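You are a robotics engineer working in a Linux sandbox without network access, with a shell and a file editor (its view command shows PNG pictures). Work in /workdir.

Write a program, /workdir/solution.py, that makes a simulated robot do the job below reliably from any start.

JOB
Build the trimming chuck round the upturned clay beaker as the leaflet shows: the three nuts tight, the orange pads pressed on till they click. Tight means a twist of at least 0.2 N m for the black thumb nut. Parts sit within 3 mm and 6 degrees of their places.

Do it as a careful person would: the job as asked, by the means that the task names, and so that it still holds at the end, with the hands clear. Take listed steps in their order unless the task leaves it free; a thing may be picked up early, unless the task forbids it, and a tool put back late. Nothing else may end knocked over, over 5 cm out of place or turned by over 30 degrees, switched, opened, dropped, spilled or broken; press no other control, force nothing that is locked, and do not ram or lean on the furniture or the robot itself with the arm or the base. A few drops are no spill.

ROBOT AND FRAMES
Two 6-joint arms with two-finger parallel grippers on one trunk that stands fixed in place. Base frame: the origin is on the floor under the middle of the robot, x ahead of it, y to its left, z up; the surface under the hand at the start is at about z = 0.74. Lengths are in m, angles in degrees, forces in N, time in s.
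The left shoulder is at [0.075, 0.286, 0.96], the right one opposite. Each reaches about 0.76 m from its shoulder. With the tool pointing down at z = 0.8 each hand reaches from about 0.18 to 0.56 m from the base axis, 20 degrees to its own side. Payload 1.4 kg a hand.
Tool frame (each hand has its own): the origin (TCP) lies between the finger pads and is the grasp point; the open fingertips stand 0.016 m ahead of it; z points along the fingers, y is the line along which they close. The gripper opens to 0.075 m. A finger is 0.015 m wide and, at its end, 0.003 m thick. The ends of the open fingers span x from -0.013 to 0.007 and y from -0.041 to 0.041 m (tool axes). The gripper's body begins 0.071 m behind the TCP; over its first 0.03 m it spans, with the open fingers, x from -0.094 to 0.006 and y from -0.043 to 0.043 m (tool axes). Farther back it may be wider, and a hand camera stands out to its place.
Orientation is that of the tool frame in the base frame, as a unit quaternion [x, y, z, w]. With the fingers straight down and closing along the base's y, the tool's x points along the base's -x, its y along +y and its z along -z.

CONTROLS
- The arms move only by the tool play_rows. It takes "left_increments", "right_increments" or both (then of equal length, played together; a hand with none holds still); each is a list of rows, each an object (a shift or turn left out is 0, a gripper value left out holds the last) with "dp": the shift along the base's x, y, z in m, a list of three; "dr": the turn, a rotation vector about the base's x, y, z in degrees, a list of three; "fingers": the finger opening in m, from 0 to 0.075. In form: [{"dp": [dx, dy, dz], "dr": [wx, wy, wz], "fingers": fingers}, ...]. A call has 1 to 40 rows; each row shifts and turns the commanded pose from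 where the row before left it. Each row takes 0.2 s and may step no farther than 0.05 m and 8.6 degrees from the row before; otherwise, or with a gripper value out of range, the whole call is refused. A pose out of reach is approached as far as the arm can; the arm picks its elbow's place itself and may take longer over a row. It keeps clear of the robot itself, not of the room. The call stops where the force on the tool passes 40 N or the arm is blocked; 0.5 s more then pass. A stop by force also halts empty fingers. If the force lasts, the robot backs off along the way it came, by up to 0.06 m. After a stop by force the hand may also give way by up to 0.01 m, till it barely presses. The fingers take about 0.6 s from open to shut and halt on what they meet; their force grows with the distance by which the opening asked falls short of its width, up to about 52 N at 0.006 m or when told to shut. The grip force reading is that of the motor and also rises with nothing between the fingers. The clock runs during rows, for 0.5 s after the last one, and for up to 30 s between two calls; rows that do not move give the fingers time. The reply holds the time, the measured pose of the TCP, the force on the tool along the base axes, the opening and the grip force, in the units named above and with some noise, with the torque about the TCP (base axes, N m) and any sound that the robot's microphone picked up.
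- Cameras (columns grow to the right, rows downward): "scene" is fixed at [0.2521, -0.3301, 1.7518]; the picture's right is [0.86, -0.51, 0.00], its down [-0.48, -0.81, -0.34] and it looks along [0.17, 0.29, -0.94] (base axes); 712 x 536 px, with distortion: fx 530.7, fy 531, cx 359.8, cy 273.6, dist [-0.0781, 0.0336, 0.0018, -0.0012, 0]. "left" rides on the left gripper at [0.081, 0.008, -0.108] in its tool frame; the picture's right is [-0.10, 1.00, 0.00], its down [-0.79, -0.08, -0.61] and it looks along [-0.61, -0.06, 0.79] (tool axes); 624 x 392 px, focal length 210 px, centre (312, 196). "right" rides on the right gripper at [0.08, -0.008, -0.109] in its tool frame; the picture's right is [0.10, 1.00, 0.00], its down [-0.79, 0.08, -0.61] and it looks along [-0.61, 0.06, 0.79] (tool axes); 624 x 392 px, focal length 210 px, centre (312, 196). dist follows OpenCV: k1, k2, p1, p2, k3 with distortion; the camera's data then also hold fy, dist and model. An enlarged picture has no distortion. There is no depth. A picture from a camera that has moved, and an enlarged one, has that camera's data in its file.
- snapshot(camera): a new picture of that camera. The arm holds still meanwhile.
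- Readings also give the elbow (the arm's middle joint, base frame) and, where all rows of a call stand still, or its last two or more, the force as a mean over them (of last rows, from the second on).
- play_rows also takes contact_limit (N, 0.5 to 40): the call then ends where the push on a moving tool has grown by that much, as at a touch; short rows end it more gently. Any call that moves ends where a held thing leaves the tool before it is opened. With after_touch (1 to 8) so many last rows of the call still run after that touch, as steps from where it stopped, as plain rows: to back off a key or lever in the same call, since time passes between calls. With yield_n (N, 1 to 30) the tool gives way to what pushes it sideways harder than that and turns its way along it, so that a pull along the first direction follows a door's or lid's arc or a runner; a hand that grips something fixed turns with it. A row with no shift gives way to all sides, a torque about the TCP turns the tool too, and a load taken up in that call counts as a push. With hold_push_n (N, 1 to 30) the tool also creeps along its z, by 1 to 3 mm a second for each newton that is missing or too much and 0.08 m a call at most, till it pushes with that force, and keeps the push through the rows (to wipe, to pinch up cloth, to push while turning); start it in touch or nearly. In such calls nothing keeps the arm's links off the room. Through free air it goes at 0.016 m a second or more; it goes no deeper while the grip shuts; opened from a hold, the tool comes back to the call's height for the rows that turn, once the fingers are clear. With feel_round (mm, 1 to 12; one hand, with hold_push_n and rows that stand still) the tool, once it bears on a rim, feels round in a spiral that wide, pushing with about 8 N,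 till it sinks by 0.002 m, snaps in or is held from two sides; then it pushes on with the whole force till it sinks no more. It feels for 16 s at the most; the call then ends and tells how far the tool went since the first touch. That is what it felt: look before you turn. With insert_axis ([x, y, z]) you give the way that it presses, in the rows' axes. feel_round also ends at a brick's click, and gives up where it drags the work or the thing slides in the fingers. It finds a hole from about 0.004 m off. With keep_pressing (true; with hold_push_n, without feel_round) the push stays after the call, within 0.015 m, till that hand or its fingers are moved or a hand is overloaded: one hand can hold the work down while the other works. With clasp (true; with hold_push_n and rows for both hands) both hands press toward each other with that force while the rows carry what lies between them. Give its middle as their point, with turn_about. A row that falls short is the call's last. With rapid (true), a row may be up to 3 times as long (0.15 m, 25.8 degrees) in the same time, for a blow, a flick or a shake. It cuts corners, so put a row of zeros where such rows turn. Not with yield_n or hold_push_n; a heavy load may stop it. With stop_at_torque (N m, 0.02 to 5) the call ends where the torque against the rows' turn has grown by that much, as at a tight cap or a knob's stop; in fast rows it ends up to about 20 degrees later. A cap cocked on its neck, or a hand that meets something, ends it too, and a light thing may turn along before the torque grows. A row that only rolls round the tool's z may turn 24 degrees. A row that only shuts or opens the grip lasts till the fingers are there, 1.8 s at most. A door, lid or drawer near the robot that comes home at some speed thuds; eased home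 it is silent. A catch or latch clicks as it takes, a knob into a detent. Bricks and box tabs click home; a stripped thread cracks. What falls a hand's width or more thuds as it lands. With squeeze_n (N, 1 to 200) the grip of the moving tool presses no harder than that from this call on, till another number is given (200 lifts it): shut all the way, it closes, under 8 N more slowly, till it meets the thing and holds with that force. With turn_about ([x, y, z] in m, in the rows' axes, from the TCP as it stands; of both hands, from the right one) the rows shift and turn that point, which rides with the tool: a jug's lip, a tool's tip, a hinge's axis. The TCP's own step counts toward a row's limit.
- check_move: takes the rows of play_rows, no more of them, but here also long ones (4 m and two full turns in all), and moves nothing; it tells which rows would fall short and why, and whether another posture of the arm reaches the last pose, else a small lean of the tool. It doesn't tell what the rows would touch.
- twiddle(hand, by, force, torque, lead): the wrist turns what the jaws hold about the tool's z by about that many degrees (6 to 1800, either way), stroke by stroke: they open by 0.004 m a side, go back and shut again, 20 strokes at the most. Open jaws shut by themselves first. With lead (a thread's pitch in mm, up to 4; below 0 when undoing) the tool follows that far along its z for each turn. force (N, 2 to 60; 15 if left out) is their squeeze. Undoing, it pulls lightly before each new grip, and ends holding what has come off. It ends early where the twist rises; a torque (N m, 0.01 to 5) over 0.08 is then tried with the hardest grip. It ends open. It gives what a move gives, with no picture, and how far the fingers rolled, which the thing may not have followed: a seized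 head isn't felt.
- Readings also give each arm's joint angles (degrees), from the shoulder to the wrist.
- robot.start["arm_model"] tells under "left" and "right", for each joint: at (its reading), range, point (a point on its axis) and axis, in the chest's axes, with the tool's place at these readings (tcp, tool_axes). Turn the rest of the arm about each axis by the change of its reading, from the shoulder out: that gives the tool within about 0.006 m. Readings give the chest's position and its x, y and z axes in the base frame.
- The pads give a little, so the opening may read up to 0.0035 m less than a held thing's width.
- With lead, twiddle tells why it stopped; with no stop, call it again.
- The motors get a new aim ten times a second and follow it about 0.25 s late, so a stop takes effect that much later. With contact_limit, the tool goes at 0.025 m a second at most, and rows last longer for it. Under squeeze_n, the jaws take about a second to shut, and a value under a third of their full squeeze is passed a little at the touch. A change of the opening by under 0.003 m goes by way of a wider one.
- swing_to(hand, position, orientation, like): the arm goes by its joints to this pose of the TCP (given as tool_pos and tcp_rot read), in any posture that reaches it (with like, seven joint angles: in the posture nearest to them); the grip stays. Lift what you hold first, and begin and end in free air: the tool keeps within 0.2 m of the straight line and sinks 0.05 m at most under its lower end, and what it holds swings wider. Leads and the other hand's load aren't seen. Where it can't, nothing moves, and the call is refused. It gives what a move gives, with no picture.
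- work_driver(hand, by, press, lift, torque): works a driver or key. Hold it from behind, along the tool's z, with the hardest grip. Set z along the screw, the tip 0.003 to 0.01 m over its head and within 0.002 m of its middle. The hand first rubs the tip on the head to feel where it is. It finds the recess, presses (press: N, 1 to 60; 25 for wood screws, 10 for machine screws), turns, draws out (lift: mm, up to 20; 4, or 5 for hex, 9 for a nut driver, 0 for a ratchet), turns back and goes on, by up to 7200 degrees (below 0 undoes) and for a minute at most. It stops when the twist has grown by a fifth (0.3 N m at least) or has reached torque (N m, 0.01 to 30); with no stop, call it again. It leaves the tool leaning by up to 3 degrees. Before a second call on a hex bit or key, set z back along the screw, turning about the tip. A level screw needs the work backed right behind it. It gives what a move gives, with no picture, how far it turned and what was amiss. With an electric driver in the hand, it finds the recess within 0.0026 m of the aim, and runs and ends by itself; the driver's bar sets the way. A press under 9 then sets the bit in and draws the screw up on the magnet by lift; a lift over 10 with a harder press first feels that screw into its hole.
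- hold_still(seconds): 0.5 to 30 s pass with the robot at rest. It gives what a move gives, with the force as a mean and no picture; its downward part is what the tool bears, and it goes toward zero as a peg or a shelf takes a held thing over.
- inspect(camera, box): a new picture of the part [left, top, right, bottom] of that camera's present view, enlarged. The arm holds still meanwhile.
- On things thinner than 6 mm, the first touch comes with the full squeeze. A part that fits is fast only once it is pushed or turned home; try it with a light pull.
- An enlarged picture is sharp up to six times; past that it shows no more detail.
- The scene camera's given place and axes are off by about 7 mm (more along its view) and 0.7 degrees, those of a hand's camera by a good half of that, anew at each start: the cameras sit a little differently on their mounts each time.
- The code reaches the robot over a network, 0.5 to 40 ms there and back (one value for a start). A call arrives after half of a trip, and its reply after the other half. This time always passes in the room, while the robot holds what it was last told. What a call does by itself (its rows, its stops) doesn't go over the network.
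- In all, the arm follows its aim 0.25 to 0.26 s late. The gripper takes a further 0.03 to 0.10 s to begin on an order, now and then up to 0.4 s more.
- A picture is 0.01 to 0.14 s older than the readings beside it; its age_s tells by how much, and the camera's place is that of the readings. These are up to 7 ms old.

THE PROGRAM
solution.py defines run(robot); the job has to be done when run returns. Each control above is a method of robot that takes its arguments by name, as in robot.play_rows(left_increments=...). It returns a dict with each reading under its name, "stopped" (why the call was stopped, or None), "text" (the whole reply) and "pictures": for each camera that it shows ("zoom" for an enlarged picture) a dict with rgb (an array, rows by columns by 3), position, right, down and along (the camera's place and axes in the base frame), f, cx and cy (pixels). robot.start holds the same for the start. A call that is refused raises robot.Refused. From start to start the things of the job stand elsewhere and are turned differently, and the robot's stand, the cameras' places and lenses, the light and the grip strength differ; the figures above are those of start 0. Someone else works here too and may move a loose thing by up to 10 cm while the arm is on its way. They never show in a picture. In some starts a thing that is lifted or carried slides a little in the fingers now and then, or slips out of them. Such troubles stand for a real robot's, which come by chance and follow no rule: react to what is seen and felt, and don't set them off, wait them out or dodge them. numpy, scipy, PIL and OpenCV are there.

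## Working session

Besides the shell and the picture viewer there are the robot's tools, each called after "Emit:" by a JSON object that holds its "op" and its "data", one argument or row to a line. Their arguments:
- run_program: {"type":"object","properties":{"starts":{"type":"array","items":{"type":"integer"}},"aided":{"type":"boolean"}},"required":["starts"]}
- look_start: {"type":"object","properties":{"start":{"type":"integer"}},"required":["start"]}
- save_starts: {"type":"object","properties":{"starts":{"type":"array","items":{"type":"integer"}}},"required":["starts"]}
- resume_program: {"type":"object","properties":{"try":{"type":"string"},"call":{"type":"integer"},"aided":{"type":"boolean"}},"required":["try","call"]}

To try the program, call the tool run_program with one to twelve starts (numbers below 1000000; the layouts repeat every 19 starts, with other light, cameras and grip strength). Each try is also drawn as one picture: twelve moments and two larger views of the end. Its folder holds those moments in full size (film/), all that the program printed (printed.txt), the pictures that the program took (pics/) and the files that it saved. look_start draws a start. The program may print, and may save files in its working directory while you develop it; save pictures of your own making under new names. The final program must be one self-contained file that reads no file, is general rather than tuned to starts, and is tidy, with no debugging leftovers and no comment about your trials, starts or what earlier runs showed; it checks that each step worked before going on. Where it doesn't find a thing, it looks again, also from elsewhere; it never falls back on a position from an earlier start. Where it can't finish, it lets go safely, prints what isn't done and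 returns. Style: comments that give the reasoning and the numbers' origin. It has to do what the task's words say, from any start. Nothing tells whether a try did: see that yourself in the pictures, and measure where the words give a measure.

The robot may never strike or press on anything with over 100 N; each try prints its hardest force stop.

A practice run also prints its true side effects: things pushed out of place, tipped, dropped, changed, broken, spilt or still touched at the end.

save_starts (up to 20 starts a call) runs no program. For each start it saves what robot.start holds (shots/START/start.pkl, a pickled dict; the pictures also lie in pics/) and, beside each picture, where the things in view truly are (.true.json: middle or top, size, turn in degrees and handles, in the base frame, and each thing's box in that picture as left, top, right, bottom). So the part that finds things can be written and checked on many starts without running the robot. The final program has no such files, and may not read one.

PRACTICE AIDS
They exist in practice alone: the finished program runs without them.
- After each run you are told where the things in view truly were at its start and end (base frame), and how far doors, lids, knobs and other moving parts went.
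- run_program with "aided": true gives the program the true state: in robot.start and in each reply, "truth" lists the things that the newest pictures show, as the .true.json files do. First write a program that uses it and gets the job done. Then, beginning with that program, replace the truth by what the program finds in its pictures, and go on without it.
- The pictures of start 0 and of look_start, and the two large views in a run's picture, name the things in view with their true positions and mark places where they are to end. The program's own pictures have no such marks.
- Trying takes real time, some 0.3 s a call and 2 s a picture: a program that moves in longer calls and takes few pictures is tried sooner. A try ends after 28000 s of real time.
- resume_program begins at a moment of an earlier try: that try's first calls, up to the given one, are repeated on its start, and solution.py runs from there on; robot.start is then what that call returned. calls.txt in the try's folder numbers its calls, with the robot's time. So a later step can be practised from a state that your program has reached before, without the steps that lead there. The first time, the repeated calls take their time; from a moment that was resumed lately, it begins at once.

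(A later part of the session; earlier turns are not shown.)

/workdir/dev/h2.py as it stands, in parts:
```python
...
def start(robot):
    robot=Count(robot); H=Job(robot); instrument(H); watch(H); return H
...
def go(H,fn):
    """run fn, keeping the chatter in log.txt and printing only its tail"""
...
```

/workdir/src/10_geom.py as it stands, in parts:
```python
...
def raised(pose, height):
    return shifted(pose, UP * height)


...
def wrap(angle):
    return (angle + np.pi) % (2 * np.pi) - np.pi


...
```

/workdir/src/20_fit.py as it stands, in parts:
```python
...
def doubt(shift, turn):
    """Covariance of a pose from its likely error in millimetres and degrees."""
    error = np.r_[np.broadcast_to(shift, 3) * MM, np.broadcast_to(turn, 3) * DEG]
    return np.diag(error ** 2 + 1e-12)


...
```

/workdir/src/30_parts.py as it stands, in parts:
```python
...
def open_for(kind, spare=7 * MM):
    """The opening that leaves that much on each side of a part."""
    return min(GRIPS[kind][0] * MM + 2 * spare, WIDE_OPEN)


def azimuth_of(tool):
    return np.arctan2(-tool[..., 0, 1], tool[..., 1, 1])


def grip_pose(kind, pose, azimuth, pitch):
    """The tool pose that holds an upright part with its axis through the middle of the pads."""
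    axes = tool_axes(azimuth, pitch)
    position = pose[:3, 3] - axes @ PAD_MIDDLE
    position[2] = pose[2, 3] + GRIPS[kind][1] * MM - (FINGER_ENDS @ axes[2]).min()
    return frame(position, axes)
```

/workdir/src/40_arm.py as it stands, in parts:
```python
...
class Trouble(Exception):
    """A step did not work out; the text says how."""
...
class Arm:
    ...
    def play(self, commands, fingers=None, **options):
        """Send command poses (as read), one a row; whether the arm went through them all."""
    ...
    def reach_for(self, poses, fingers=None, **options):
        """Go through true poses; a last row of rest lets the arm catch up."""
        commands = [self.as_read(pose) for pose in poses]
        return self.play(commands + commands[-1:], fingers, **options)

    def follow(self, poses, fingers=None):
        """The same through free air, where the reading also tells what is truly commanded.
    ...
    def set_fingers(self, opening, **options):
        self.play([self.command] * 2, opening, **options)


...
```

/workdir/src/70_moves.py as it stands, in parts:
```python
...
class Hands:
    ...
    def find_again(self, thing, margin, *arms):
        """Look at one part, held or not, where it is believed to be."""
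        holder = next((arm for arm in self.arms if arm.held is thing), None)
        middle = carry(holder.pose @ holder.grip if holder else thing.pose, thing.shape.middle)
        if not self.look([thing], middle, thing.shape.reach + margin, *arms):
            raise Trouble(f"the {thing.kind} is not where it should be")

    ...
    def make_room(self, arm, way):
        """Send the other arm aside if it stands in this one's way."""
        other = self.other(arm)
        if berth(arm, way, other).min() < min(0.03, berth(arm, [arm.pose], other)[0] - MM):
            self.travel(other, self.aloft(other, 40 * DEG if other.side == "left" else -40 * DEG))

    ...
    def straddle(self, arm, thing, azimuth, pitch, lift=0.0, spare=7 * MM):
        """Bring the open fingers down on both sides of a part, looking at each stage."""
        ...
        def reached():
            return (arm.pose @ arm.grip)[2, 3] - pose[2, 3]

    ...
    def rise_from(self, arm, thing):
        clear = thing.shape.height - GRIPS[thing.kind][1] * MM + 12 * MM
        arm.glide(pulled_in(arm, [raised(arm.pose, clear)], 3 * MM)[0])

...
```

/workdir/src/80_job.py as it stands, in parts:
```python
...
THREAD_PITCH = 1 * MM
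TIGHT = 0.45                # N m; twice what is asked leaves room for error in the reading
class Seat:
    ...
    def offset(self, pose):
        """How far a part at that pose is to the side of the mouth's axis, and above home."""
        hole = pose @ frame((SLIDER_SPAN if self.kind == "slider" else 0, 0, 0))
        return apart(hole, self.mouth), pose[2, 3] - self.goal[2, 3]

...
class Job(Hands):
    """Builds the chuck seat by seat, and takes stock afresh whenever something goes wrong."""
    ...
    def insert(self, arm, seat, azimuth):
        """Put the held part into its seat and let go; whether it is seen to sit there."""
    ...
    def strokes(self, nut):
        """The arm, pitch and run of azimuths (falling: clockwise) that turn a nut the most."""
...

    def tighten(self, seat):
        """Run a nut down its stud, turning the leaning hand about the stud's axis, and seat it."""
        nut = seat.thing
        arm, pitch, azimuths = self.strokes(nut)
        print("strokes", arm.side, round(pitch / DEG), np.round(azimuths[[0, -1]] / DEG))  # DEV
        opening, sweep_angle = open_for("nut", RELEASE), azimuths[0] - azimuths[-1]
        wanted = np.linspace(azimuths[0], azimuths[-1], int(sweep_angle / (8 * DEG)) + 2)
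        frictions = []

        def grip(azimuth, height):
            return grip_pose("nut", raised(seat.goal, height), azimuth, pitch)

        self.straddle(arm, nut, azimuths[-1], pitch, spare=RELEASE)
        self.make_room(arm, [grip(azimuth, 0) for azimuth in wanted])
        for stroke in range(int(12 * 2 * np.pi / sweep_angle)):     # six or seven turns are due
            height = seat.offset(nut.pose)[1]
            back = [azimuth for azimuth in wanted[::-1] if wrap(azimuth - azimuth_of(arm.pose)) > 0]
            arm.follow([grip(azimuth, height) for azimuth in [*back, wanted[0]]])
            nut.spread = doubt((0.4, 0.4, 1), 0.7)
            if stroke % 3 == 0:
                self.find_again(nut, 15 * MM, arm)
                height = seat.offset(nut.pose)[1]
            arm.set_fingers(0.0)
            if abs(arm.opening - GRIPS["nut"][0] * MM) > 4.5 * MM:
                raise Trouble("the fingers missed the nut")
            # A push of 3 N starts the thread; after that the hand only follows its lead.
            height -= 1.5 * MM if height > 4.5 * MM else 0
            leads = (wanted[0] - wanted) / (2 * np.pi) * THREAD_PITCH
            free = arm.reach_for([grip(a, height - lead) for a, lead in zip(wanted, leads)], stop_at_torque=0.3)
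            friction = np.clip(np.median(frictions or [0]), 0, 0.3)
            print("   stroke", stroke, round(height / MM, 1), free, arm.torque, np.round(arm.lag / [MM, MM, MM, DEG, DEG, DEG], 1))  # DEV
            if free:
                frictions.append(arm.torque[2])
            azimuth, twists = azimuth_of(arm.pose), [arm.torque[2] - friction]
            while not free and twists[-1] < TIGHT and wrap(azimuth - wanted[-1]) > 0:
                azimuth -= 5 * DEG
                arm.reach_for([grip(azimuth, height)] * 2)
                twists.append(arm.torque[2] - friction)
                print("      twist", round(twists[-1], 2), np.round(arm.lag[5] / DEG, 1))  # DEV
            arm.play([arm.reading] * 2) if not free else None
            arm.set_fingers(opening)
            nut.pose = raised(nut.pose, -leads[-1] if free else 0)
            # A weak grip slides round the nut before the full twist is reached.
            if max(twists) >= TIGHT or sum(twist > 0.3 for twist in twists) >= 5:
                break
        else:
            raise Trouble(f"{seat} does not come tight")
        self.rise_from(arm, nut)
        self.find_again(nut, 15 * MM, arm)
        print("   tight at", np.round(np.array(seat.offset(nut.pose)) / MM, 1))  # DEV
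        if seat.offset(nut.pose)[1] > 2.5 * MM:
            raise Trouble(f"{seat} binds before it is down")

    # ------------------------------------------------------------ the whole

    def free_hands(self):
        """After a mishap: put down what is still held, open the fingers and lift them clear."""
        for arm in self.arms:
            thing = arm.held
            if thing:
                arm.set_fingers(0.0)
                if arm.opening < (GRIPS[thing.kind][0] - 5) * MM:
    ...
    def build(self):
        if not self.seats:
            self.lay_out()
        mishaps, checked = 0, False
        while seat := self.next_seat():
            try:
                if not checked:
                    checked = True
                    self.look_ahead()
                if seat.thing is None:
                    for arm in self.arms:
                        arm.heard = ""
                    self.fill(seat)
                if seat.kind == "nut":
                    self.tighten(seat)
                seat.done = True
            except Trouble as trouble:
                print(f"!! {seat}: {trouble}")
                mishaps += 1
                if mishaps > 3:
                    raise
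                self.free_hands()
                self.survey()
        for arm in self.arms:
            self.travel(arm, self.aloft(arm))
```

```bash
cd /workdir; cat src/20_fit.py src/65_survey.py
```

```text
# ---------------------------------------------------------------- fitting shapes to pictures

class Picture:
    """An enlarged (hence undistorted) picture and the camera pose that came with it."""

    def __init__(self, data):
        self.rgb = np.ascontiguousarray(data["rgb"])
        self.f = float(data["f"])
        self.centre = np.array([data["cx"], data["cy"]]) - 0.5  # pixel indices, not corners
        u, _, vt = np.linalg.svd(np.array([data["right"], data["down"], data["along"]]).T)
        self.given = frame(data["position"], u @ vt)
        self.size = np.array(self.rgb.shape[1::-1])
        # The root lifts edges between dark things (nut, fingers) nearer to those of light ones.
        self.tone = cv2.GaussianBlur(16 * np.sqrt(self.rgb.astype(np.float32) + 8), (0, 0), 0.8)

    def grain(self):
        """Which way edges run; doubled angles count alike from either side and cancel clutter."""
        dx, dy = (cv2.Sobel(self.tone, cv2.CV_32F, *d, scale=1 / 8) for d in ((1, 0), (0, 1)))
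        xx, xy, yy = (dx * dx).sum(2), (dx * dy).sum(2), (dy * dy).sum(2)
        grain = np.dstack([xx - yy, 2 * xy]) / (xx + yy + (2 * Sighting.FAINT) ** 2)[..., None]
        return 2 * cv2.GaussianBlur(grain, (0, 0), 2)   # an edge two pixels off still counts

    def project(self, camera, points):
        local = carry(inverse(camera), points)
        depth = np.maximum(local[..., 2], 1e-3)
        return local[..., :2] / depth[..., None] * self.f + self.centre, depth

    def rays(self, camera, pixels):
        flat = (np.asarray(pixels, float) - self.centre) / self.f
        return np.concatenate([flat, np.ones_like(flat[..., :1])], -1) @ camera[:3, :3].T

    def ground(self, camera, pixels, height):
        """Where the rays through pixels meet the level plane at that height."""
        rays = self.rays(camera, pixels)
        return camera[:3, 3] + rays * ((height - camera[2, 3]) / rays[..., 2])[..., None]

    def inside(self, pixels, border=3):
        return ((pixels >= border) & (pixels < self.size - border)).all(-1)

    def steps(self, pixels, normals, reach):
        """Strength of the colour step at each whole offset up to reach along the normals."""
        offsets = np.arange(-reach - 1, reach + 2)
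        line = pixels[:, None] + offsets[None, :, None] * normals[:, None]
        along = normals[:, None, ::-1] * [1, -1]
        colour = sum(cv2.remap(self.tone, (line + k * along).astype(np.float32), None,
                               cv2.INTER_LINEAR, borderMode=cv2.BORDER_REPLICATE)
                     for k in (-1.5, 0, 1.5)) / 3
        return norm(colour[:, 2:] - colour[:, :-2]) / 2


class Unknown:
    """A pose to be fitted: its first guess within its parent, and the doubt (covariance) of that."""

    def __init__(self, guess, doubt=None, parent=None):
        self.local = self.guess = guess
        self.doubt = self.spread = doubt
        self.parent = parent

    @property
    def pose(self):
        return self.parent.pose @ self.local if self.parent else self.local

    def chain(self):
        """This pose and those it rides on, as far as they are free to change."""
        return ([] if self.doubt is None else [self]) + (self.parent.chain() if self.parent else [])


def doubt(shift, turn):
    """Covariance of a pose from its likely error in millimetres and degrees."""
    error = np.r_[np.broadcast_to(shift, 3) * MM, np.broadcast_to(turn, 3) * DEG]
    return np.diag(error ** 2 + 1e-12)


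class Sighting:
    """One shape in one picture: ties the pose of a camera to the pose of a thing."""

    FAINT = 2.2  # colour step per pixel that the grain of a picture seldom reaches

    def __init__(self, picture, camera, shape, thing, blockers=lambda: ()):
        self.picture, self.camera, self.shape, self.thing = picture, camera, shape, thing
        self.blockers = blockers
        self.count, self.matched = 0, 0

    def trace(self, spacing=4.0):
        """Lay out the edge points that should be visible at the present poses."""
        picture, camera, pose = self.picture, self.camera.pose, self.thing.pose
        eye = camera[:3, 3]
        step = spacing * norm(pose[:3, 3] - eye) / picture.f
        local, tangents = self.shape.edges(carry(inverse(pose), eye), step)
        points = carry(pose, local)
        pixels, depth = picture.project(camera, points)
        ahead = picture.project(camera, points + 1e-4 * tangents @ pose[:3, :3].T)[0]
        keep = picture.inside(pixels) & (depth > 0.02)
        blockers = [(self.shape.solids, pose, -0.05 * MM), *self.blockers()]
        keep[keep] = ~hidden(points[keep], eye, blockers)
        self.local, self.pixels = local[keep], pixels[keep]
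        self.normals = unit(ahead - pixels)[keep][:, ::-1] * [1, -1]
        self.count = len(self.local)

    def search(self, reach):
        """Note every colour step within reach of each edge point."""
        self.trace()
        self.matched = 0
        if self.count:
            steps = self.picture.steps(self.pixels, self.normals, reach + 1)
            before, here, after = steps[:, :-2], steps[:, 1:-1], steps[:, 2:]
            peak = (here >= before) & (here > after) & (here > self.FAINT)
            bend = np.minimum(before - 2 * here + after, -1e-6)
            self.offsets = np.arange(-reach, reach + 1) + np.clip((before - after) / bend / 2, -1, 1)
            self.worth = peak * here ** 2 / (here ** 2 + (2 * self.FAINT) ** 2)

    def moved(self):
        """How far each point has gone along its normal since it was traced."""
        pixels = self.picture.project(self.camera.pose, carry(self.thing.pose, self.local))[0]
        return ((pixels - self.pixels) * self.normals).sum(1)

    def blur(self):
        """The likely error (pixels) of the worst placed point."""
        unknowns = list(dict.fromkeys(self.thing.chain() + self.camera.chain()))
        slopes = self.slopes(unknowns)
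        return np.sqrt(((slopes @ block_diag(*(u.spread for u in unknowns))) * slopes).sum(1).max())

    def misses(self, width):
        """Each point's distance (pixels) from its likeliest step, and the trust in that pairing."""
        miss = self.offsets - self.moved()[:, None]
        trust = self.worth / (1 + (miss / width) ** 2) ** 2
        best = np.arange(self.count), trust.argmax(1)
        return miss[best], trust[best]

    def slopes(self, unknowns):
        """How far each point moves along its normal as each of the unknowns is nudged."""
        camera = self.camera.pose
        points = carry(self.thing.pose, self.local)
        local = carry(inverse(camera), points)
        radial = (self.normals * local[:, :2]).sum(1) / local[:, 2]
        pull = np.c_[self.normals, -radial] * (self.picture.f / local[:, 2:]) @ camera[:3, :3].T
        slopes = np.zeros((self.count, len(unknowns), 6))
        for sign, end in ((1, self.thing), (-1, self.camera)):
            for link in end.chain():
                axes = link.parent.pose[:3, :3] if link.parent else np.eye(3)
                lever = np.cross(points - link.pose[:3, 3], pull)
                slopes[:, unknowns.index(link)] += sign * np.c_[pull @ axes, lever @ axes]
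        return slopes.reshape(self.count, -1)

    @property
    def share(self):
        return self.matched / max(self.count, 1)


def solve(sightings, pairing):
    """One Gauss-Newton step for all poses; pairing gives a sighting's misses and their weights."""
    unknowns = list(dict.fromkeys(u for s in sightings for u in s.thing.chain() + s.camera.chain()))
    normal = block_diag(*(np.linalg.inv(u.doubt) for u in unknowns))
    force = normal @ np.concatenate([gap(u.guess, u.local) for u in unknowns])
    for sighting in (s for s in sightings if s.count):
        miss, weight = pairing(sighting)
        slopes = sighting.slopes(unknowns)
        normal += slopes.T @ (slopes * weight[:, None])
        force += slopes.T @ (weight * miss)
    scale = np.outer(*[np.diag(normal) ** -0.5] * 2)
    spread = np.linalg.inv(normal * scale) * scale
    step = spread @ force
    for i, unknown in enumerate(unknowns):
        own = slice(6 * i, 6 * i + 6)
        unknown.local, unknown.spread = nudged(unknown.local, step[own]), spread[own, own]


def adjust(sightings, widths=(6, 3, 1.5, 1.0)):
    """Fit all poses at once: robust least squares on the edges, from coarse to fine."""
    def pairing(sighting):
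        miss, trust = sighting.misses(width)
        sighting.matched = int(((np.abs(miss) < 1.5) & (trust > 0.02)).sum())
        # Neighbouring points share their errors, so some ten count as one.
        return miss, trust / (10 * (0.4 * width) ** 2)

    for width in widths:
        for sighting in sightings:
            sighting.search(int(2.5 * width + 2))
        for _ in range(4):
            solve(sightings, pairing)


def align(sightings):
    """Bring each shape roughly onto its picture, searching as far as its doubt calls for."""
    def pairing(sighting):
        wanted = shifts.get(sighting)
        if wanted is None:
            return np.zeros(sighting.count), np.zeros(sighting.count)
        return sighting.normals @ wanted - sighting.moved(), np.full(sighting.count, 0.3 / sighting.count)

    shifts = {}
    for sighting in sightings:
        sighting.trace(spacing=6.0)
        if sighting.count >= 8:
            shift, score = best_shift(sighting, int(min(3 * sighting.blur() + 6, 200)))
            if score > 0.25:
                shifts[sighting] = shift
    for _ in range(2):
        solve(sightings, pairing)


def best_shift(sighting, reach):
    """The picture shift (pixels) that lays a shape best on edges running its way, and how well."""
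    sighting.trace(spacing=6.0)
    if sighting.count < 8:
        return np.zeros(2), 0.0
    normals = sighting.normals
    field = np.pad(sighting.picture.grain, ((reach, reach), (reach, reach), (0, 0)))
    wanted = np.c_[normals[:, 0] ** 2 - normals[:, 1] ** 2, 2 * normals.prod(1)].astype(np.float32)
    score = np.zeros((2 * reach + 1, 2 * reach + 1), np.float32)
    for (x, y), way in zip(sighting.pixels.round().astype(int), wanted):
        score += field[y:y + 2 * reach + 1, x:x + 2 * reach + 1] @ way
    y, x = np.unravel_index(score.argmax(), score.shape)
    return np.array([x, y]) - reach, float(score.max()) / sighting.count


# ---------------------------------------------------------------- surveying the table

# What the kit holds, large things first, so that each is struck from the view before smaller
# ones are sought.
KIT = {"plate": 1, "rack": 1, "rod": 3, "beaker": 1, "cone": 1, "slider": 3, "pad": 3,
       "spinner": 1, "nut": 3, "pin": 1}

# Colours as logarithms of their ratio to the table's, which cancels light and colour cast:
# ranges of brightness, of red over green and of green over blue. Steel has no colour of its own.
ANY, GREY = (-9, 9), (-0.16, 0.16)
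TINTS = {
    "table": ((-0.8, 0.17), GREY, GREY), "plate": ((0.1, 9), GREY, GREY),
    "cone": ((0.1, 9), GREY, GREY), "nut": ((-9, -0.27), (-0.25, 0.25), (-0.3, 0.3)),
    "slider": (ANY, (-9, -0.15), (-9, -0.1)), "pad": (ANY, (0.45, 9), (0.1, 9)),
    "beaker": ((-9, 0), (0.35, 9), (0.2, 9)), "spinner": (ANY, (0.03, 0.5), (0.3, 9)),
    "rack": (ANY, (0.15, 0.75), (0.3, 9)), "steel": (ANY, (-0.3, 0.3), (-0.3, 0.3)),
}
# The turns worth trying, in degrees: up to the thing's symmetry, in steps its fit can bridge.
YAWS = {"plate": range(0, 120, 3), "rack": range(0, 180, 4), "slider": range(0, 360, 12)}
SURE = 0.65         # a fit this good is taken without looking further
TALLEST = 0.2       # things that are not of the kit are taken to be no higher than this


def box_mean(grid, width):
    cells = 2 * round(width / Relief.CELL / 2) + 1
    return cv2.blur(grid.astype(np.float32), (cells, cells))


class Overview:
    """All that one camera (a hand's, or else the scene's) sees of the table."""

    def __init__(self, eyes, arm=None):
        self.eyes, self.arm = eyes, arm
        self.name = arm.side if arm else "scene"
        self.size = np.array(eyes.lenses[self.name]["rgb"].shape[1::-1])
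        # Doubled, a pixel is about a millimetre of table for either kind of camera.
        self.picture = eyes.enlarge(self.name, [0, 0, *self.size], scale=2)
        self.places = Relief.places()
        self.reachable = np.min([a.bearing(self.places)[1] for a in eyes.arms], 0) < 0.85
        self.reachable &= Relief.bare(eyes.arms) < TABLE + MM
        self.struck = np.zeros(self.picture.size[::-1], bool)
        self.measure_tints()
        for thing in eyes.things:
            self.strike(thing)

    def sample(self, image, heights):
        """The image as it falls on the map's cells at those heights; zero outside the view."""
        points = np.dstack([self.places, np.broadcast_to(heights, Relief.CELLS)])
        pixels = self.picture.project(self.eyes.camera(self.arm), points)[0]
        return cv2.remap(image.astype(np.float32), pixels.astype(np.float32), None, cv2.INTER_NEAREST)

    def measure_tints(self):
        """Most of what the arms can reach is table; its colour is followed across the picture."""
        logs = np.log(cv2.GaussianBlur(self.picture.rgb, (0, 0), 1).astype(np.float32) + 8)
        self.tints = logs @ np.array([[1 / 3, 1, 0], [1 / 3, -1, 1], [1 / 3, 0, -1]], np.float32)
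        x, y = np.moveaxis(self.places, -1, 0)
        middle = self.sample(self.tints, TABLE)[(x > 0.2) & (x < 0.65) & (np.abs(y) < 0.5)]
        self.tints -= np.median(middle[middle[:, 0] > np.log(9)], axis=0)
        plain = (np.abs(self.tints) < [0.2, 0.1, 0.1]).all(-1, keepdims=True)
        sums = np.dstack([self.tints * plain, plain]).astype(np.float32)
        sums = cv2.blur(cv2.blur(sums, (201, 201)), (201, 201))
        self.tints -= sums[..., :3] / (sums[..., 3:] + 0.1)

    def coloured(self, kind):
        low, high = np.array(TINTS[kind], np.float32).T
        return cv2.inRange(self.tints, low, high) > 0

    def edgy(self):
        """Where nine enlarged pictures show sharp edges: all that gives thin steel away."""
        edgy = np.zeros_like(self.struck)
        for corner in itertools.product((0, 0.3, 0.6), repeat=2):
            tile = self.eyes.enlarge(self.name, [*self.size * corner, *self.size * np.add(corner, 0.4)])
            scale = self.picture.f / tile.f
            warp = np.c_[scale * np.eye(2), self.picture.centre - scale * tile.centre]
            edges = np.pad(norm(tile.grain)[8:-8, 8:-8], 8)
            edgy |= cv2.warpAffine(edges, warp, self.picture.size) > 0.6
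        return edgy

    def silhouette(self, kind, pose, margin=0.0):
        """The pixels that a part would cover, and those within a margin of it."""
        covered = np.zeros_like(self.struck, np.uint8)
        for solid in SHAPES[kind].solids:
            pixels, depth = self.picture.project(self.eyes.camera(self.arm), carry(pose, solid.points))
            if depth.min() > 0.05:
                hull = cv2.convexHull(pixels.round().astype(np.int32))
                cv2.fillConvexPoly(covered, hull, 1)
                cv2.polylines(covered, [hull], True, 1, int(2 * margin * self.picture.f / depth.min()) + 1)
        return covered > 0

    def strike(self, thing):
        """Mark the pixels that a known thing accounts for."""
        self.struck |= self.silhouette(thing.kind, thing.pose, 4 * MM)

    def likeness(self, kind, pose):
        """How well a pose suits the colours: the kind's own within it, the table's around it."""
        if kind != "plate" and pose[2, 3] > TABLE + 4 * MM:     # it is seen against its support
            return 1.0
        within, rim, beyond = (self.silhouette(kind, pose, margin * MM) for margin in (0, 4, 9))
        own = (self.coloured(kind if kind in TINTS else "steel") & ~self.struck)[within]
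        plain = (self.coloured("table") | self.struck)[beyond & ~rim]
        if not own.size or not plain.size:
            return 0.0
        return min(own.mean() / 0.75, 1) * min(plain.mean() / 0.9, 1) ** 2

    def spots(self, kind, height, size):
        """Places (at that height) of patches of a kind's colour and size on the open table."""
        def around(grid):
            near, far = span + 16 * MM, span + 50 * MM
            return (box_mean(grid, far) * far ** 2 - box_mean(grid, near) * near ** 2) / (far ** 2 - near ** 2)

        span = size.max()
        own = self.sample((self.coloured(kind) if kind in TINTS else self.edgy) & ~self.struck, height)
        plain = around(self.sample(self.coloured("table") | self.struck, height))
        patch = (box_mean(box_mean(own, span), span / 2) - around(own)) * span / size.min()
        peaks = (patch > 0.2) & (patch == ndimage.maximum_filter(patch, int(span / Relief.CELL) + 3))
        score = np.where(peaks & (plain > 0.35) & self.reachable, patch * plain ** 2, 0)
        spots = []
        while score.max() > 0 and len(spots) < 2 * KIT[kind] + 8:
            place = self.places.reshape(-1, 2)[score.argmax()]
            spots.append(np.r_[place, height])
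            score[norm(self.places - place) < span / 2] = 0
        return spots

    def examine(self, kind, poses, slack):
        """Try poses of a part, each up to slack off, on a close-up; the best and how well it fits."""
        shape = SHAPES[kind]
        middle = carry(poses[0], shape.middle)
        picture = self.eyes.shoot(self.arm, middle, shape.reach + slack)
        camera = Unknown(self.eyes.camera(self.arm))
        blockers = [(t.shape.solids, t.pose, 0.3 * MM) for t in self.eyes.things
                    if norm(t.middle - middle) < t.shape.reach + shape.reach + 0.03]
        pixel, depth = picture.project(camera.pose, middle)
        trials = []
        for pose in poses:
            trial = Sighting(picture, camera, shape, Unknown(pose), lambda: blockers)
            shift, score = best_shift(trial, int(slack * picture.f / depth))
            pose = shifted(pose, picture.ground(camera.pose, pixel + shift, middle[2]) - middle)
            trial.thing = Unknown(pose, STANDING)
            trials.append((score, trial))
        fits = []
        for _, trial in sorted(trials, key=lambda pair: -pair[0])[:3]:
            if trial.count >= 8:
                adjust([trial], (4, 2, 1))
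                pose, edges = trial.thing.pose, trial.share * min(best_shift(trial, 1)[1] / 0.5, 1)
                fits.append((edges * self.likeness(kind, pose), pose))
        return max(fits, key=lambda fit: fit[0], default=(0, None))

    def trials(self, kind, hints):
        """Close-up fits of a kind at each place where one may stand, the likeliest first."""
        for pose in hints:
            yield self.examine(kind, [pose], 8 * MM)
        shape = SHAPES[kind]
        size = shape.bounds[1] - shape.bounds[0]
        if kind == "rod":
            for rack in [thing for thing in self.eyes.things if thing.kind == "rack"]:
                yield from [self.examine(kind, [rack.pose @ hole], 4 * MM) for hole in RACK_HOLES]
            return
        level = PLATE_FACE if kind == "plate" else TABLE
        for spot in self.spots(kind, level + shape.middle[2], size[:2]):
            poses = [upright(*spot[:2], level, yaw * DEG) @ frame(-shape.middle * [1, 1, 0])
                     for yaw in YAWS.get(kind, [0])]
            yield self.examine(kind, poses, 12 * MM + 0.1 * size.max())

    def find(self, kind, least, hints=()):
        """Add to the known things what is missing of a kind and fits at least that well."""
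        known = [thing for thing in self.eyes.things if thing.kind == kind]
        missing, fits = KIT[kind] - len(known), []
        for quality, pose in self.trials(kind, hints) if missing else ():
            if quality > least and all(apart(pose, thing.pose) > 12 * MM for thing in known):
                fits = [fit for fit in fits if apart(pose, fit[1]) > 12 * MM or fit[0] > quality]
                if all(apart(pose, fit[1]) > 12 * MM for fit in fits):
                    fits.append((quality, pose))
            if kind != "rod" and sum(quality > SURE for quality, _ in fits) == missing:
                break
        self.log = sorted([(round(q, 2), p[:2, 3].round(3)) for q, p in fits if p is not None], key=lambda f: -f[0])
        for _, pose in sorted(fits, key=lambda fit: -fit[0])[:missing]:
            self.eyes.things.append(Thing(kind, pose, STANDING))
            self.strike(self.eyes.things[-1])

    def clutter(self):
        """How high unknown things can be in each cell, going by where the table shows.

        A thing that stands in a cell hides the table behind every point of its height.
        """
        # A black thing's lit top is no darker than a shadow, but lies close to its dark parts.
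        known = ndimage.binary_dilation(self.struck, iterations=6)
        black = ndimage.binary_opening((self.tints[..., 0] < -0.9) & ~known, iterations=3)
        dim = ndimage.binary_dilation(black, iterations=25) & (self.tints[..., 0] < -0.25)
        covered = (dim | ~self.coloured("table")) & ~known
        covered = cv2.morphologyEx(covered.astype(np.uint8), cv2.MORPH_OPEN, np.ones((5, 5)))
        # Small grey islands are drawings on a leaflet rather than table.
        _, patches, stats, _ = cv2.connectedComponentsWithStats(1 - covered)
        free = (covered == 0) & (stats[patches, cv2.CC_STAT_AREA] > 150 ** 2)
        possible = np.ones(Relief.CELLS, bool)
        heights = np.full(Relief.CELLS, TABLE, np.float32)
        for height in np.arange(0, TALLEST, 10 * MM) + TABLE:
            possible &= self.sample(free, height) == 0
            heights[possible] = height + 10 * MM
        return heights
```

```bash
cd /workdir; cat dev/lib.py dev/h.py dev/h2.py dev/kin.py dev/t8.py dev/mont.py
```

```text
import glob,pickle,json,sys
for _f in sorted(glob.glob('/workdir/src/*.py')): exec(compile(open(_f).read(),_f,'exec'))
np.set_printoptions(precision=2,suppress=True,linewidth=170)
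def loadpic(path):
    d=json.load(open(path.replace('.png','.json'))); d['rgb']=cv2.imread(path)[...,::-1]; return Picture(d)
def draw(sightings,scale=1,img=None):
    p=sightings[0].picture
    im=cv2.resize(p.rgb[...,::-1],None,fx=scale,fy=scale,interpolation=cv2.INTER_CUBIC) if img is None else img
    for s in sightings:
        s.search(4)
        if not s.count: continue
        miss,tr=s.misses(1.0)
        for q,m,t in zip(s.pixels,miss,tr):
            c=(0,255,0) if abs(m)<1.5 and t>0.02 else (255,0,255)
            x,y=((q+0.5)*scale-0.5).round().astype(int)
            im[y:y+1+(scale>1),x:x+1+(scale>1)]=c
    return im
def tile(ims,cols,path):
    h=max(i.shape[0] for i in ims); w=max(i.shape[1] for i in ims)
    T=[np.pad(i,((0,h-i.shape[0]),(0,w-i.shape[1]),(0,0))) for i in ims]
    while len(T)%cols: T.append(np.zeros((h,w,3),np.uint8))
    cv2.imwrite(path,np.vstack([np.hstack(T[i:i+cols]) for i in range(0,len(T),cols)]))
def show6(v): return np.r_[v[:3]*1000,v[3:]/DEG].round(2)
"""dev harness: builds state from truth, logs overlays"""
import sys,os,time; sys.path.insert(0,'/workdir/dev')
from lib import *
KIND={'chuck plate':'plate','centre pin':'pin','centring cone':'cone','leather-hard beaker':'beaker','trimming spinner':'spinner','chuck slider':'slider','chuck rod':'rod','black thumb nut':'nut','chuck pad':'pad'}
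def from_truth(t):
    k=KIND[t['name']]; x,y,_=t['centre']; yaw=t['yaw']*DEG
    if k=='plate':
        th=Thing(k,upright(x,y,PLATE_FACE,yaw+90*DEG)); th.fitted=True; return th
    p=upright(x,y,t['foot_top_z'][0],yaw)
    if k=='slider': p=p@frame((-0.0228,0,0))
    return Thing(k,p,STANDING)
class Count:
    def __init__(s,r,n=0): s._r=r; s.n=n; s.start=r.start; s.Refused=r.Refused; s.last=None; s.truth=None; s.t=0
    def __getattr__(s,k):
        f=getattr(s._r,k)
        def g(**a):
            s.n+=1; r=f(**a); s.last=r; s.t=r.get('time_s',s.t)
            if 'truth' in r: s.truth=r['truth']
            return r
        return g
def overlay(eyes,name):
    ims=[draw(list(g.values())) for g in eyes.last[0] if g]
    if ims: tile(ims,2,name+'.jpg')
def extra(text): return [l for l in text.split('\n') if l and not l.startswith(('left_','right_','chest','time_s','truth')) and 'joints allow' not in l]
KEEP=True
def devhands(robot,start,cls=None):
    robot=Count(robot); H=(cls or Hands)(robot)
    H.things+=[from_truth(t) for t in json.load(open(f'/workdir/shots/{start}/pics/000_scene.true.json'))['things'] if t['name'] in KIND]
    instrument(H); return H
def instrument(H):
    robot=H.robot
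    study=H.eyes.study
    def st(P,wanted,*a,**k):
        old=[a_.pose for a_ in H.arms]; ot=[t.pose for t in wanted]; sh=study(P,wanted,*a,**k)
        print(f'[{robot.n}] look',{k.kind:v and round(v,2) for k,v in sh.items()},*[f'{a_.side[0]}d{show6(gap(a_.pose,o))}' for a_,o in zip(H.arms,old) if any(p.arm is a_ for p in P)],*[f'{t.kind}d{show6(gap(t.pose,o))}' for t,o in zip(wanted,ot) if t.kind!='plate'])
        overlay(H.eyes,'L%04d'%robot.n)
        if KEEP: pickle.dump([[(s.picture.rgb,s.picture.f,s.picture.centre,s.camera.pose,t.kind,id(t),s.thing.pose,[([c.points for c in b[0]],b[1],b[2]) for b in s.blockers()]) for t,s in g.items()] for g in H.eyes.last[0]],open('K%04d.pkl'%robot.n,'wb'))
        return sh
    H.eyes.study=st
def save(H,name):
    r=H.robot; st=H.eyes.__dict__.pop('study',None); last=H.eyes.__dict__.pop('last',None)
    class P(pickle.Pickler):
        def persistent_id(s,o): return 'robot' if o is r else None
    P(open(f'/workdir/tmp/{name}.pkl','wb')).dump((H,r.n)); H.eyes.study=st; H.eyes.last=last; print('SAVED',name,'at call',r.n)
def load(robot,name):
    robot=Count(robot)
    class U(pickle.Unpickler):
        def persistent_load(s,i): return robot
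    H,robot.n=U(open(f'/workdir/tmp/{name}.pkl','rb')).load(); instrument(H)
    for t in H.things: t.shape=SHAPES[t.kind]
    return H
def rep(arm,tag,text=''):
    print(f'[{arm.robot.n}]',tag,'lag',show6(gap(arm.reading,arm.command)),'F',arm.force,'T',arm.torque,'w',arm.opening,extra(text))
"""dev runner: real Job with logging"""
from h import *
import h, traceback
h.KEEP=False
def start(robot):
    robot=Count(robot); H=Job(robot); instrument(H); watch(H); return H
def watch(H):
    import lib
    find=Overview.find
    if not hasattr(Overview,'_w'):
        Overview._w=1
        def f(s,kind,least,hints=()):
            n=len(s.eyes.things); find(s,kind,least,hints)
            if s.log: print(f'  find[{s.name}]',kind,[(float(q),*map(float,p)) for q,p in s.log])
        Overview.find=f
        sv=Hands.survey
        def g(s):
            sv(s); n=s.robot.n
            rel=s.relief().layers[0].reshape(Relief.CELLS)
            cv2.imwrite(f'M{n:04d}.png',cv2.applyColorMap(((rel-TABLE)/0.2*255).clip(0,255).astype(np.uint8),cv2.COLORMAP_JET)[130:620,130:830][::-1,::-1])
            print('MISSING',{k:n-sum(t.kind==k for t in s.things) for k,n in KIT.items() if sum(t.kind==k for t in s.things)<n},'cal',[show6(gap(a.mount,a.given_mount))[:3] for a in s.arms])
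        Hands.survey=g
        ns=Job.next_seat
        def nx(s):
            seat=ns(s); print('=====',seat,'call',s.robot.n,'t',s.robot.t)
            if seat: save(s,f's_{tag()}_{s.robot.n}')
            return seat
        Job.next_seat=nx
def tag(): return os.path.basename(os.getcwd())

def go(H,fn):
    """run fn, keeping the chatter in log.txt and printing only its tail"""
    import io,contextlib
    with open('log.txt','w',buffering=1) as f, contextlib.redirect_stdout(f):
        try: fn()
        except BaseException: traceback.print_exc(file=f)
    L=open('log.txt').read().split('\n')
    print('\n'.join(l[:170] for l in L if l.startswith('!!')))
    print('\n'.join(l[:170] for l in L[-3:]))
"""offline kinematic run of the planner from saved survey states"""
import sys,io,contextlib,traceback; sys.path.insert(0,'/workdir/dev')
from h import *
class Dummy: pass
def fresh(n):
    class U(pickle.Unpickler):
        def persistent_load(s,i): return None
    old,_=U(open(f'/workdir/tmp/sv_{n}.pkl','rb')).load()
    r=Dummy(); r.start=pickle.load(open(f'/workdir/shots/{n}/start.pkl','rb'))
    H=Job(r)
    for a,b in zip(H.arms,old.arms): a.__dict__.update({k:v for k,v in b.__dict__.items() if k not in('robot','linkage')})
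    for t in old.things:
        u=Thing(t.kind,t.pose,t.spread); u.fitted=t.fitted; H.things.append(u)
        if t.kind=='plate': H.plate=u
    H.ground=old.ground; H.bench=old.bench; H.eyes.scene=old.eyes.scene
    H.survey=H.anchor=lambda *a,**k:None
    H.ground=np.maximum(np.where(old.ground==np.float32(.915),TABLE,old.ground),Relief.bare(H.arms)); H.lay_out()
    return H
STAT={}
def play(s,commands,fingers=None,**o):
    for c in commands:
        if s.linkage.room(c)<-1*MM:
            print('   SHORT',s.side,c[:3,3],s.linkage.room(c)); s.command=s.reading; return False
        s.note(c); s.command=c
    STAT['rows']=STAT.get('rows',0)+len(commands)
    if fingers is not None:
        if fingers>0: s.opening=fingers
        else:
            t=min(HH.things,key=lambda t:norm(t.place+UP*(GRIPS.get(t.kind,[0,999])[1]+8)*MM-s.pose[:3,3])) if s.held is None else s.held
            s.opening=GRIPS[t.kind][0]*MM if sys._getframe(1).f_code.co_name=='set_fingers' else 0.0
    return True
Arm.play=play
def look(s,wanted,centre,radius,*arms):
    for a in s.arms:
        if a.held: a.held.pose=a.pose@a.grip
    return True
Hands.look=look
def lower(s,arm,pose,azimuth,end,**k):
    ok=arm.reach_for([s.holding(arm,pose,azimuth,0)]); arm.heard='snap'
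    if not ok: raise Trouble('short lowering')
    return 0.0
Hands.lower=lower
def tighten(s,seat):
    arm,pitch,az=s.strokes(seat.thing)
    print('   strokes',arm.side,round(pitch/DEG),round((az[0]-az[-1])/DEG))
    s.straddle(arm,seat.thing,az[-1],pitch,spare=RELEASE); s.rise_from(arm,seat.thing)
Job.tighten=tighten
tp=Hands.take_post
def take_post(s,*a):
    r=tp(s,*a)
    if r is None: print('   NOPOST')
    return r
Hands.take_post=take_post
def fail(s,*a): raise SystemError
Job.free_hands=fail
def runit(n):
    global HH
    HH=H=fresh(n); out=io.StringIO(); t=time.time(); STAT.clear()
    with contextlib.redirect_stdout(out):
        try: H.build()
        except SystemError: pass
        except Exception: traceback.print_exc(file=out)
    L=[l for l in out.getvalue().split('\n') if not l.startswith(('   at','   final','   lowered','   press','   bear'))]
    open(f'/workdir/tmp/kin_{n}.txt','w').write('\n'.join(L))
    P=[l.split() for l in L if l.startswith('plan')]
    print(n,'done',sum(s.done for s in H.seats),'carries',len(P),'rows',STAT.get('rows'),'nopost',sum('NOPOST' in l for l in L),'strokes',[int(l.split()[-1]) for l in L if 'strokes' in l],f'{time.time()-t:.0f}s',[l[:130] for l in L if l.startswith(('!!','   SHORT','drag')) or 'Error' in l],flush=True)
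    return H
if __name__=='__main__':
    for n in sys.argv[1:]: runit(n)
from kin import *
def built(n,upto):
    H=fresh(n)
    for seat in H.seats:
        if seat.kind==upto: break
        t=H.loose(seat.kind)[0]; t.pose=seat.goal; t.fitted=True; seat.thing=t; seat.done=True
    return H
def rng(H,arm,kind,place,relief,**k):
    c=grip_costs(arm,kind,place,relief,**k); ok=np.isfinite(c)
    if not ok.any(): return '-'
    i,j=np.unravel_index(c.argmin(),c.shape)
    return f'{arm.side[0]} p{PITCHES[ok.any(1)][0]/DEG:.0f}..{PITCHES[ok.any(1)][-1]/DEG:.0f} best {c.min():.1f}@{PITCHES[i]/DEG:.0f},{wrap(AZIMUTHS[j])/DEG:.0f}'
if __name__=='__main__':
  for n in sys.argv[1:]:
    for kind in('cone','rod','pad'):
        H=built(n,kind); rel=H.relief()
        for seat in H.seats:
            if seat.kind==kind: print(n,seat,seat.goal[:2,3],*[rng(H,a,kind,seat.goal[:3,3],rel,spare=RELEASE) for a in H.arms],sep=' | ')
        if kind=='rod':
            for t in H.loose('rod'): print('   rack',*[rng(H,a,kind,t.place,H.relief(t)) for a in H.arms],sep=' | ')
import sys,cv2,numpy as np
out=sys.argv[1]; cols=int(sys.argv[2]); w=int(sys.argv[3])
ims=[cv2.imread(f) for f in sys.argv[4:]]
h=max(int(round(i.shape[0]*w/i.shape[1])) for i in ims)
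T=[]
for f,i in zip(sys.argv[4:],ims):
    i=cv2.resize(i,(w,int(round(i.shape[0]*w/i.shape[1]))),interpolation=cv2.INTER_AREA)
    t=np.zeros((h,w,3),np.uint8); t[:i.shape[0]]=i
    cv2.putText(t,f.split('/')[-1][:-4],(3,14),0,0.5,(0,255,255),1); T.append(t)
while len(T)%cols: T.append(np.zeros((h,w,3),np.uint8))
cv2.imwrite(out,np.vstack([np.hstack(T[i:i+cols]) for i in range(0,len(T),cols)]))
```

```bash
cd /workdir; python - <<'EOF'
import re
p='src/80_job.py'; s=open(p).read()
a=s.index("    def tighten(self, seat):"); b=s.index("    # ------------------------------------------------------------ the whole")
new='''    def tighten(self, seat):
        """Run a nut down its stud, turning the leaning hand about the stud's axis, and seat it."""
        nut = seat.thing
        arm, pitch, azimuths = self.strokes(nut)
        print("strokes", arm.side, round(pitch / DEG), np.round(azimuths[[0, -1]] / DEG))  # DEV
        span = azimuths[0] - azimuths[-1]
        azimuths = np.linspace(azimuths[0], azimuths[-1], int(span / (8 * DEG)) + 2)
        frictions = []      # the torque read at the end of free strokes is the joints' own

        def grip(azimuth, height):
            return grip_pose("nut", raised(seat.goal, height), azimuth, pitch)

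        def stroke(height):
            """Turn once through the azimuths; whether the nut came tight."""
            friction, twists = np.clip(np.median(frictions or [0]), 0, 0.3), []
            azimuth = azimuths[0]
            while azimuth > azimuths[-1]:
                if twists and twists[-1] > 0.15:    # it bears: go on in small steps
                    azimuth -= 5 * DEG
                    arm.reach_for([grip(azimuth, height)] * 2)
                elif arm.reach_for([grip(a, height - THREAD_PITCH * (azimuths[0] - a) / (2 * np.pi))
                                    for a in azimuths[azimuths < azimuth]], stop_at_torque=0.3):
                    frictions.append(arm.torque[2])
                    return False
                else:
                    azimuth += min(wrap(azimuth_of(arm.pose) - azimuth), 0) - 5 * DEG
                    arm.reach_for([grip(azimuth, height)] * 2)
                twists.append(arm.torque[2] - friction)
                print("      twist", round(azimuth / DEG), round(twists[-1], 2), np.round(arm.lag[5] / DEG, 1))  # DEV
                if twists[-1] >= TIGHT:
                    break
            arm.play([arm.reading] * 2)
            # A weak grip slides round the nut before the full twist is reached.
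            return twists[-1] >= TIGHT or sum(twist > 0.3 for twist in twists) >= 5

        self.straddle(arm, nut, azimuths[-1], pitch, spare=RELEASE)
        self.make_room(arm, [grip(azimuth, 0) for azimuth in azimuths])
        for count in range(int(12 * 2 * np.pi / span)):     # six or seven turns are due
            back = [azimuth for azimuth in azimuths[::-1] if wrap(azimuth - azimuth_of(arm.pose)) > 0]
            arm.follow([grip(azimuth, seat.offset(nut.pose)[1]) for azimuth in [*back, azimuths[0]]])
            nut.spread = doubt((0.4, 0.4, 1), 0.7)
            if count % 3 == 0:
                self.find_again(nut, 15 * MM, arm)
            arm.set_fingers(0.0)
            if abs(arm.opening - GRIPS["nut"][0] * MM) > 4.5 * MM:
                raise Trouble("the fingers missed the nut")
            # A push of 3 N starts the thread; after that the hand only follows its lead.
            height = seat.offset(nut.pose)[1]
            tight = stroke(height - 1.5 * MM * (height > 4.5 * MM))
            print("   stroke", count, round(height / MM, 1), tight, arm.torque, np.round(arm.lag / [MM, MM, MM, DEG, DEG, DEG], 1))  # DEV
            arm.set_fingers(open_for("nut", RELEASE))
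            if tight:
                break
            nut.pose = raised(nut.pose, -THREAD_PITCH * span / (2 * np.pi))
        else:
            raise Trouble(f"{seat} does not come tight")
        self.rise_from(arm, nut)
        self.find_again(nut, 15 * MM, arm)
        print("   tight at", np.round(np.array(seat.offset(nut.pose)) / MM, 1))  # DEV
        if seat.offset(nut.pose)[1] > 2.5 * MM:
            raise Trouble(f"{seat} binds before it is down")

'''
s=s[:a]+new+s[b:]
s=s.replace("if mishaps > 3:","if mishaps > 5:")
open(p,'w').write(s)
EOF
cat > solution.py <<'EOF'
import sys; sys.path.insert(0,'/workdir/dev')
from h2 import *
def run(robot):
    Job.tighten=lambda s,seat: None
    H=start(robot); go(H,H.build)
EOF
python -c "
import sys; sys.path.insert(0,'dev'); from h2 import *"; cp solution.py dev/stub_notight.py
```

```text
(no output)
```

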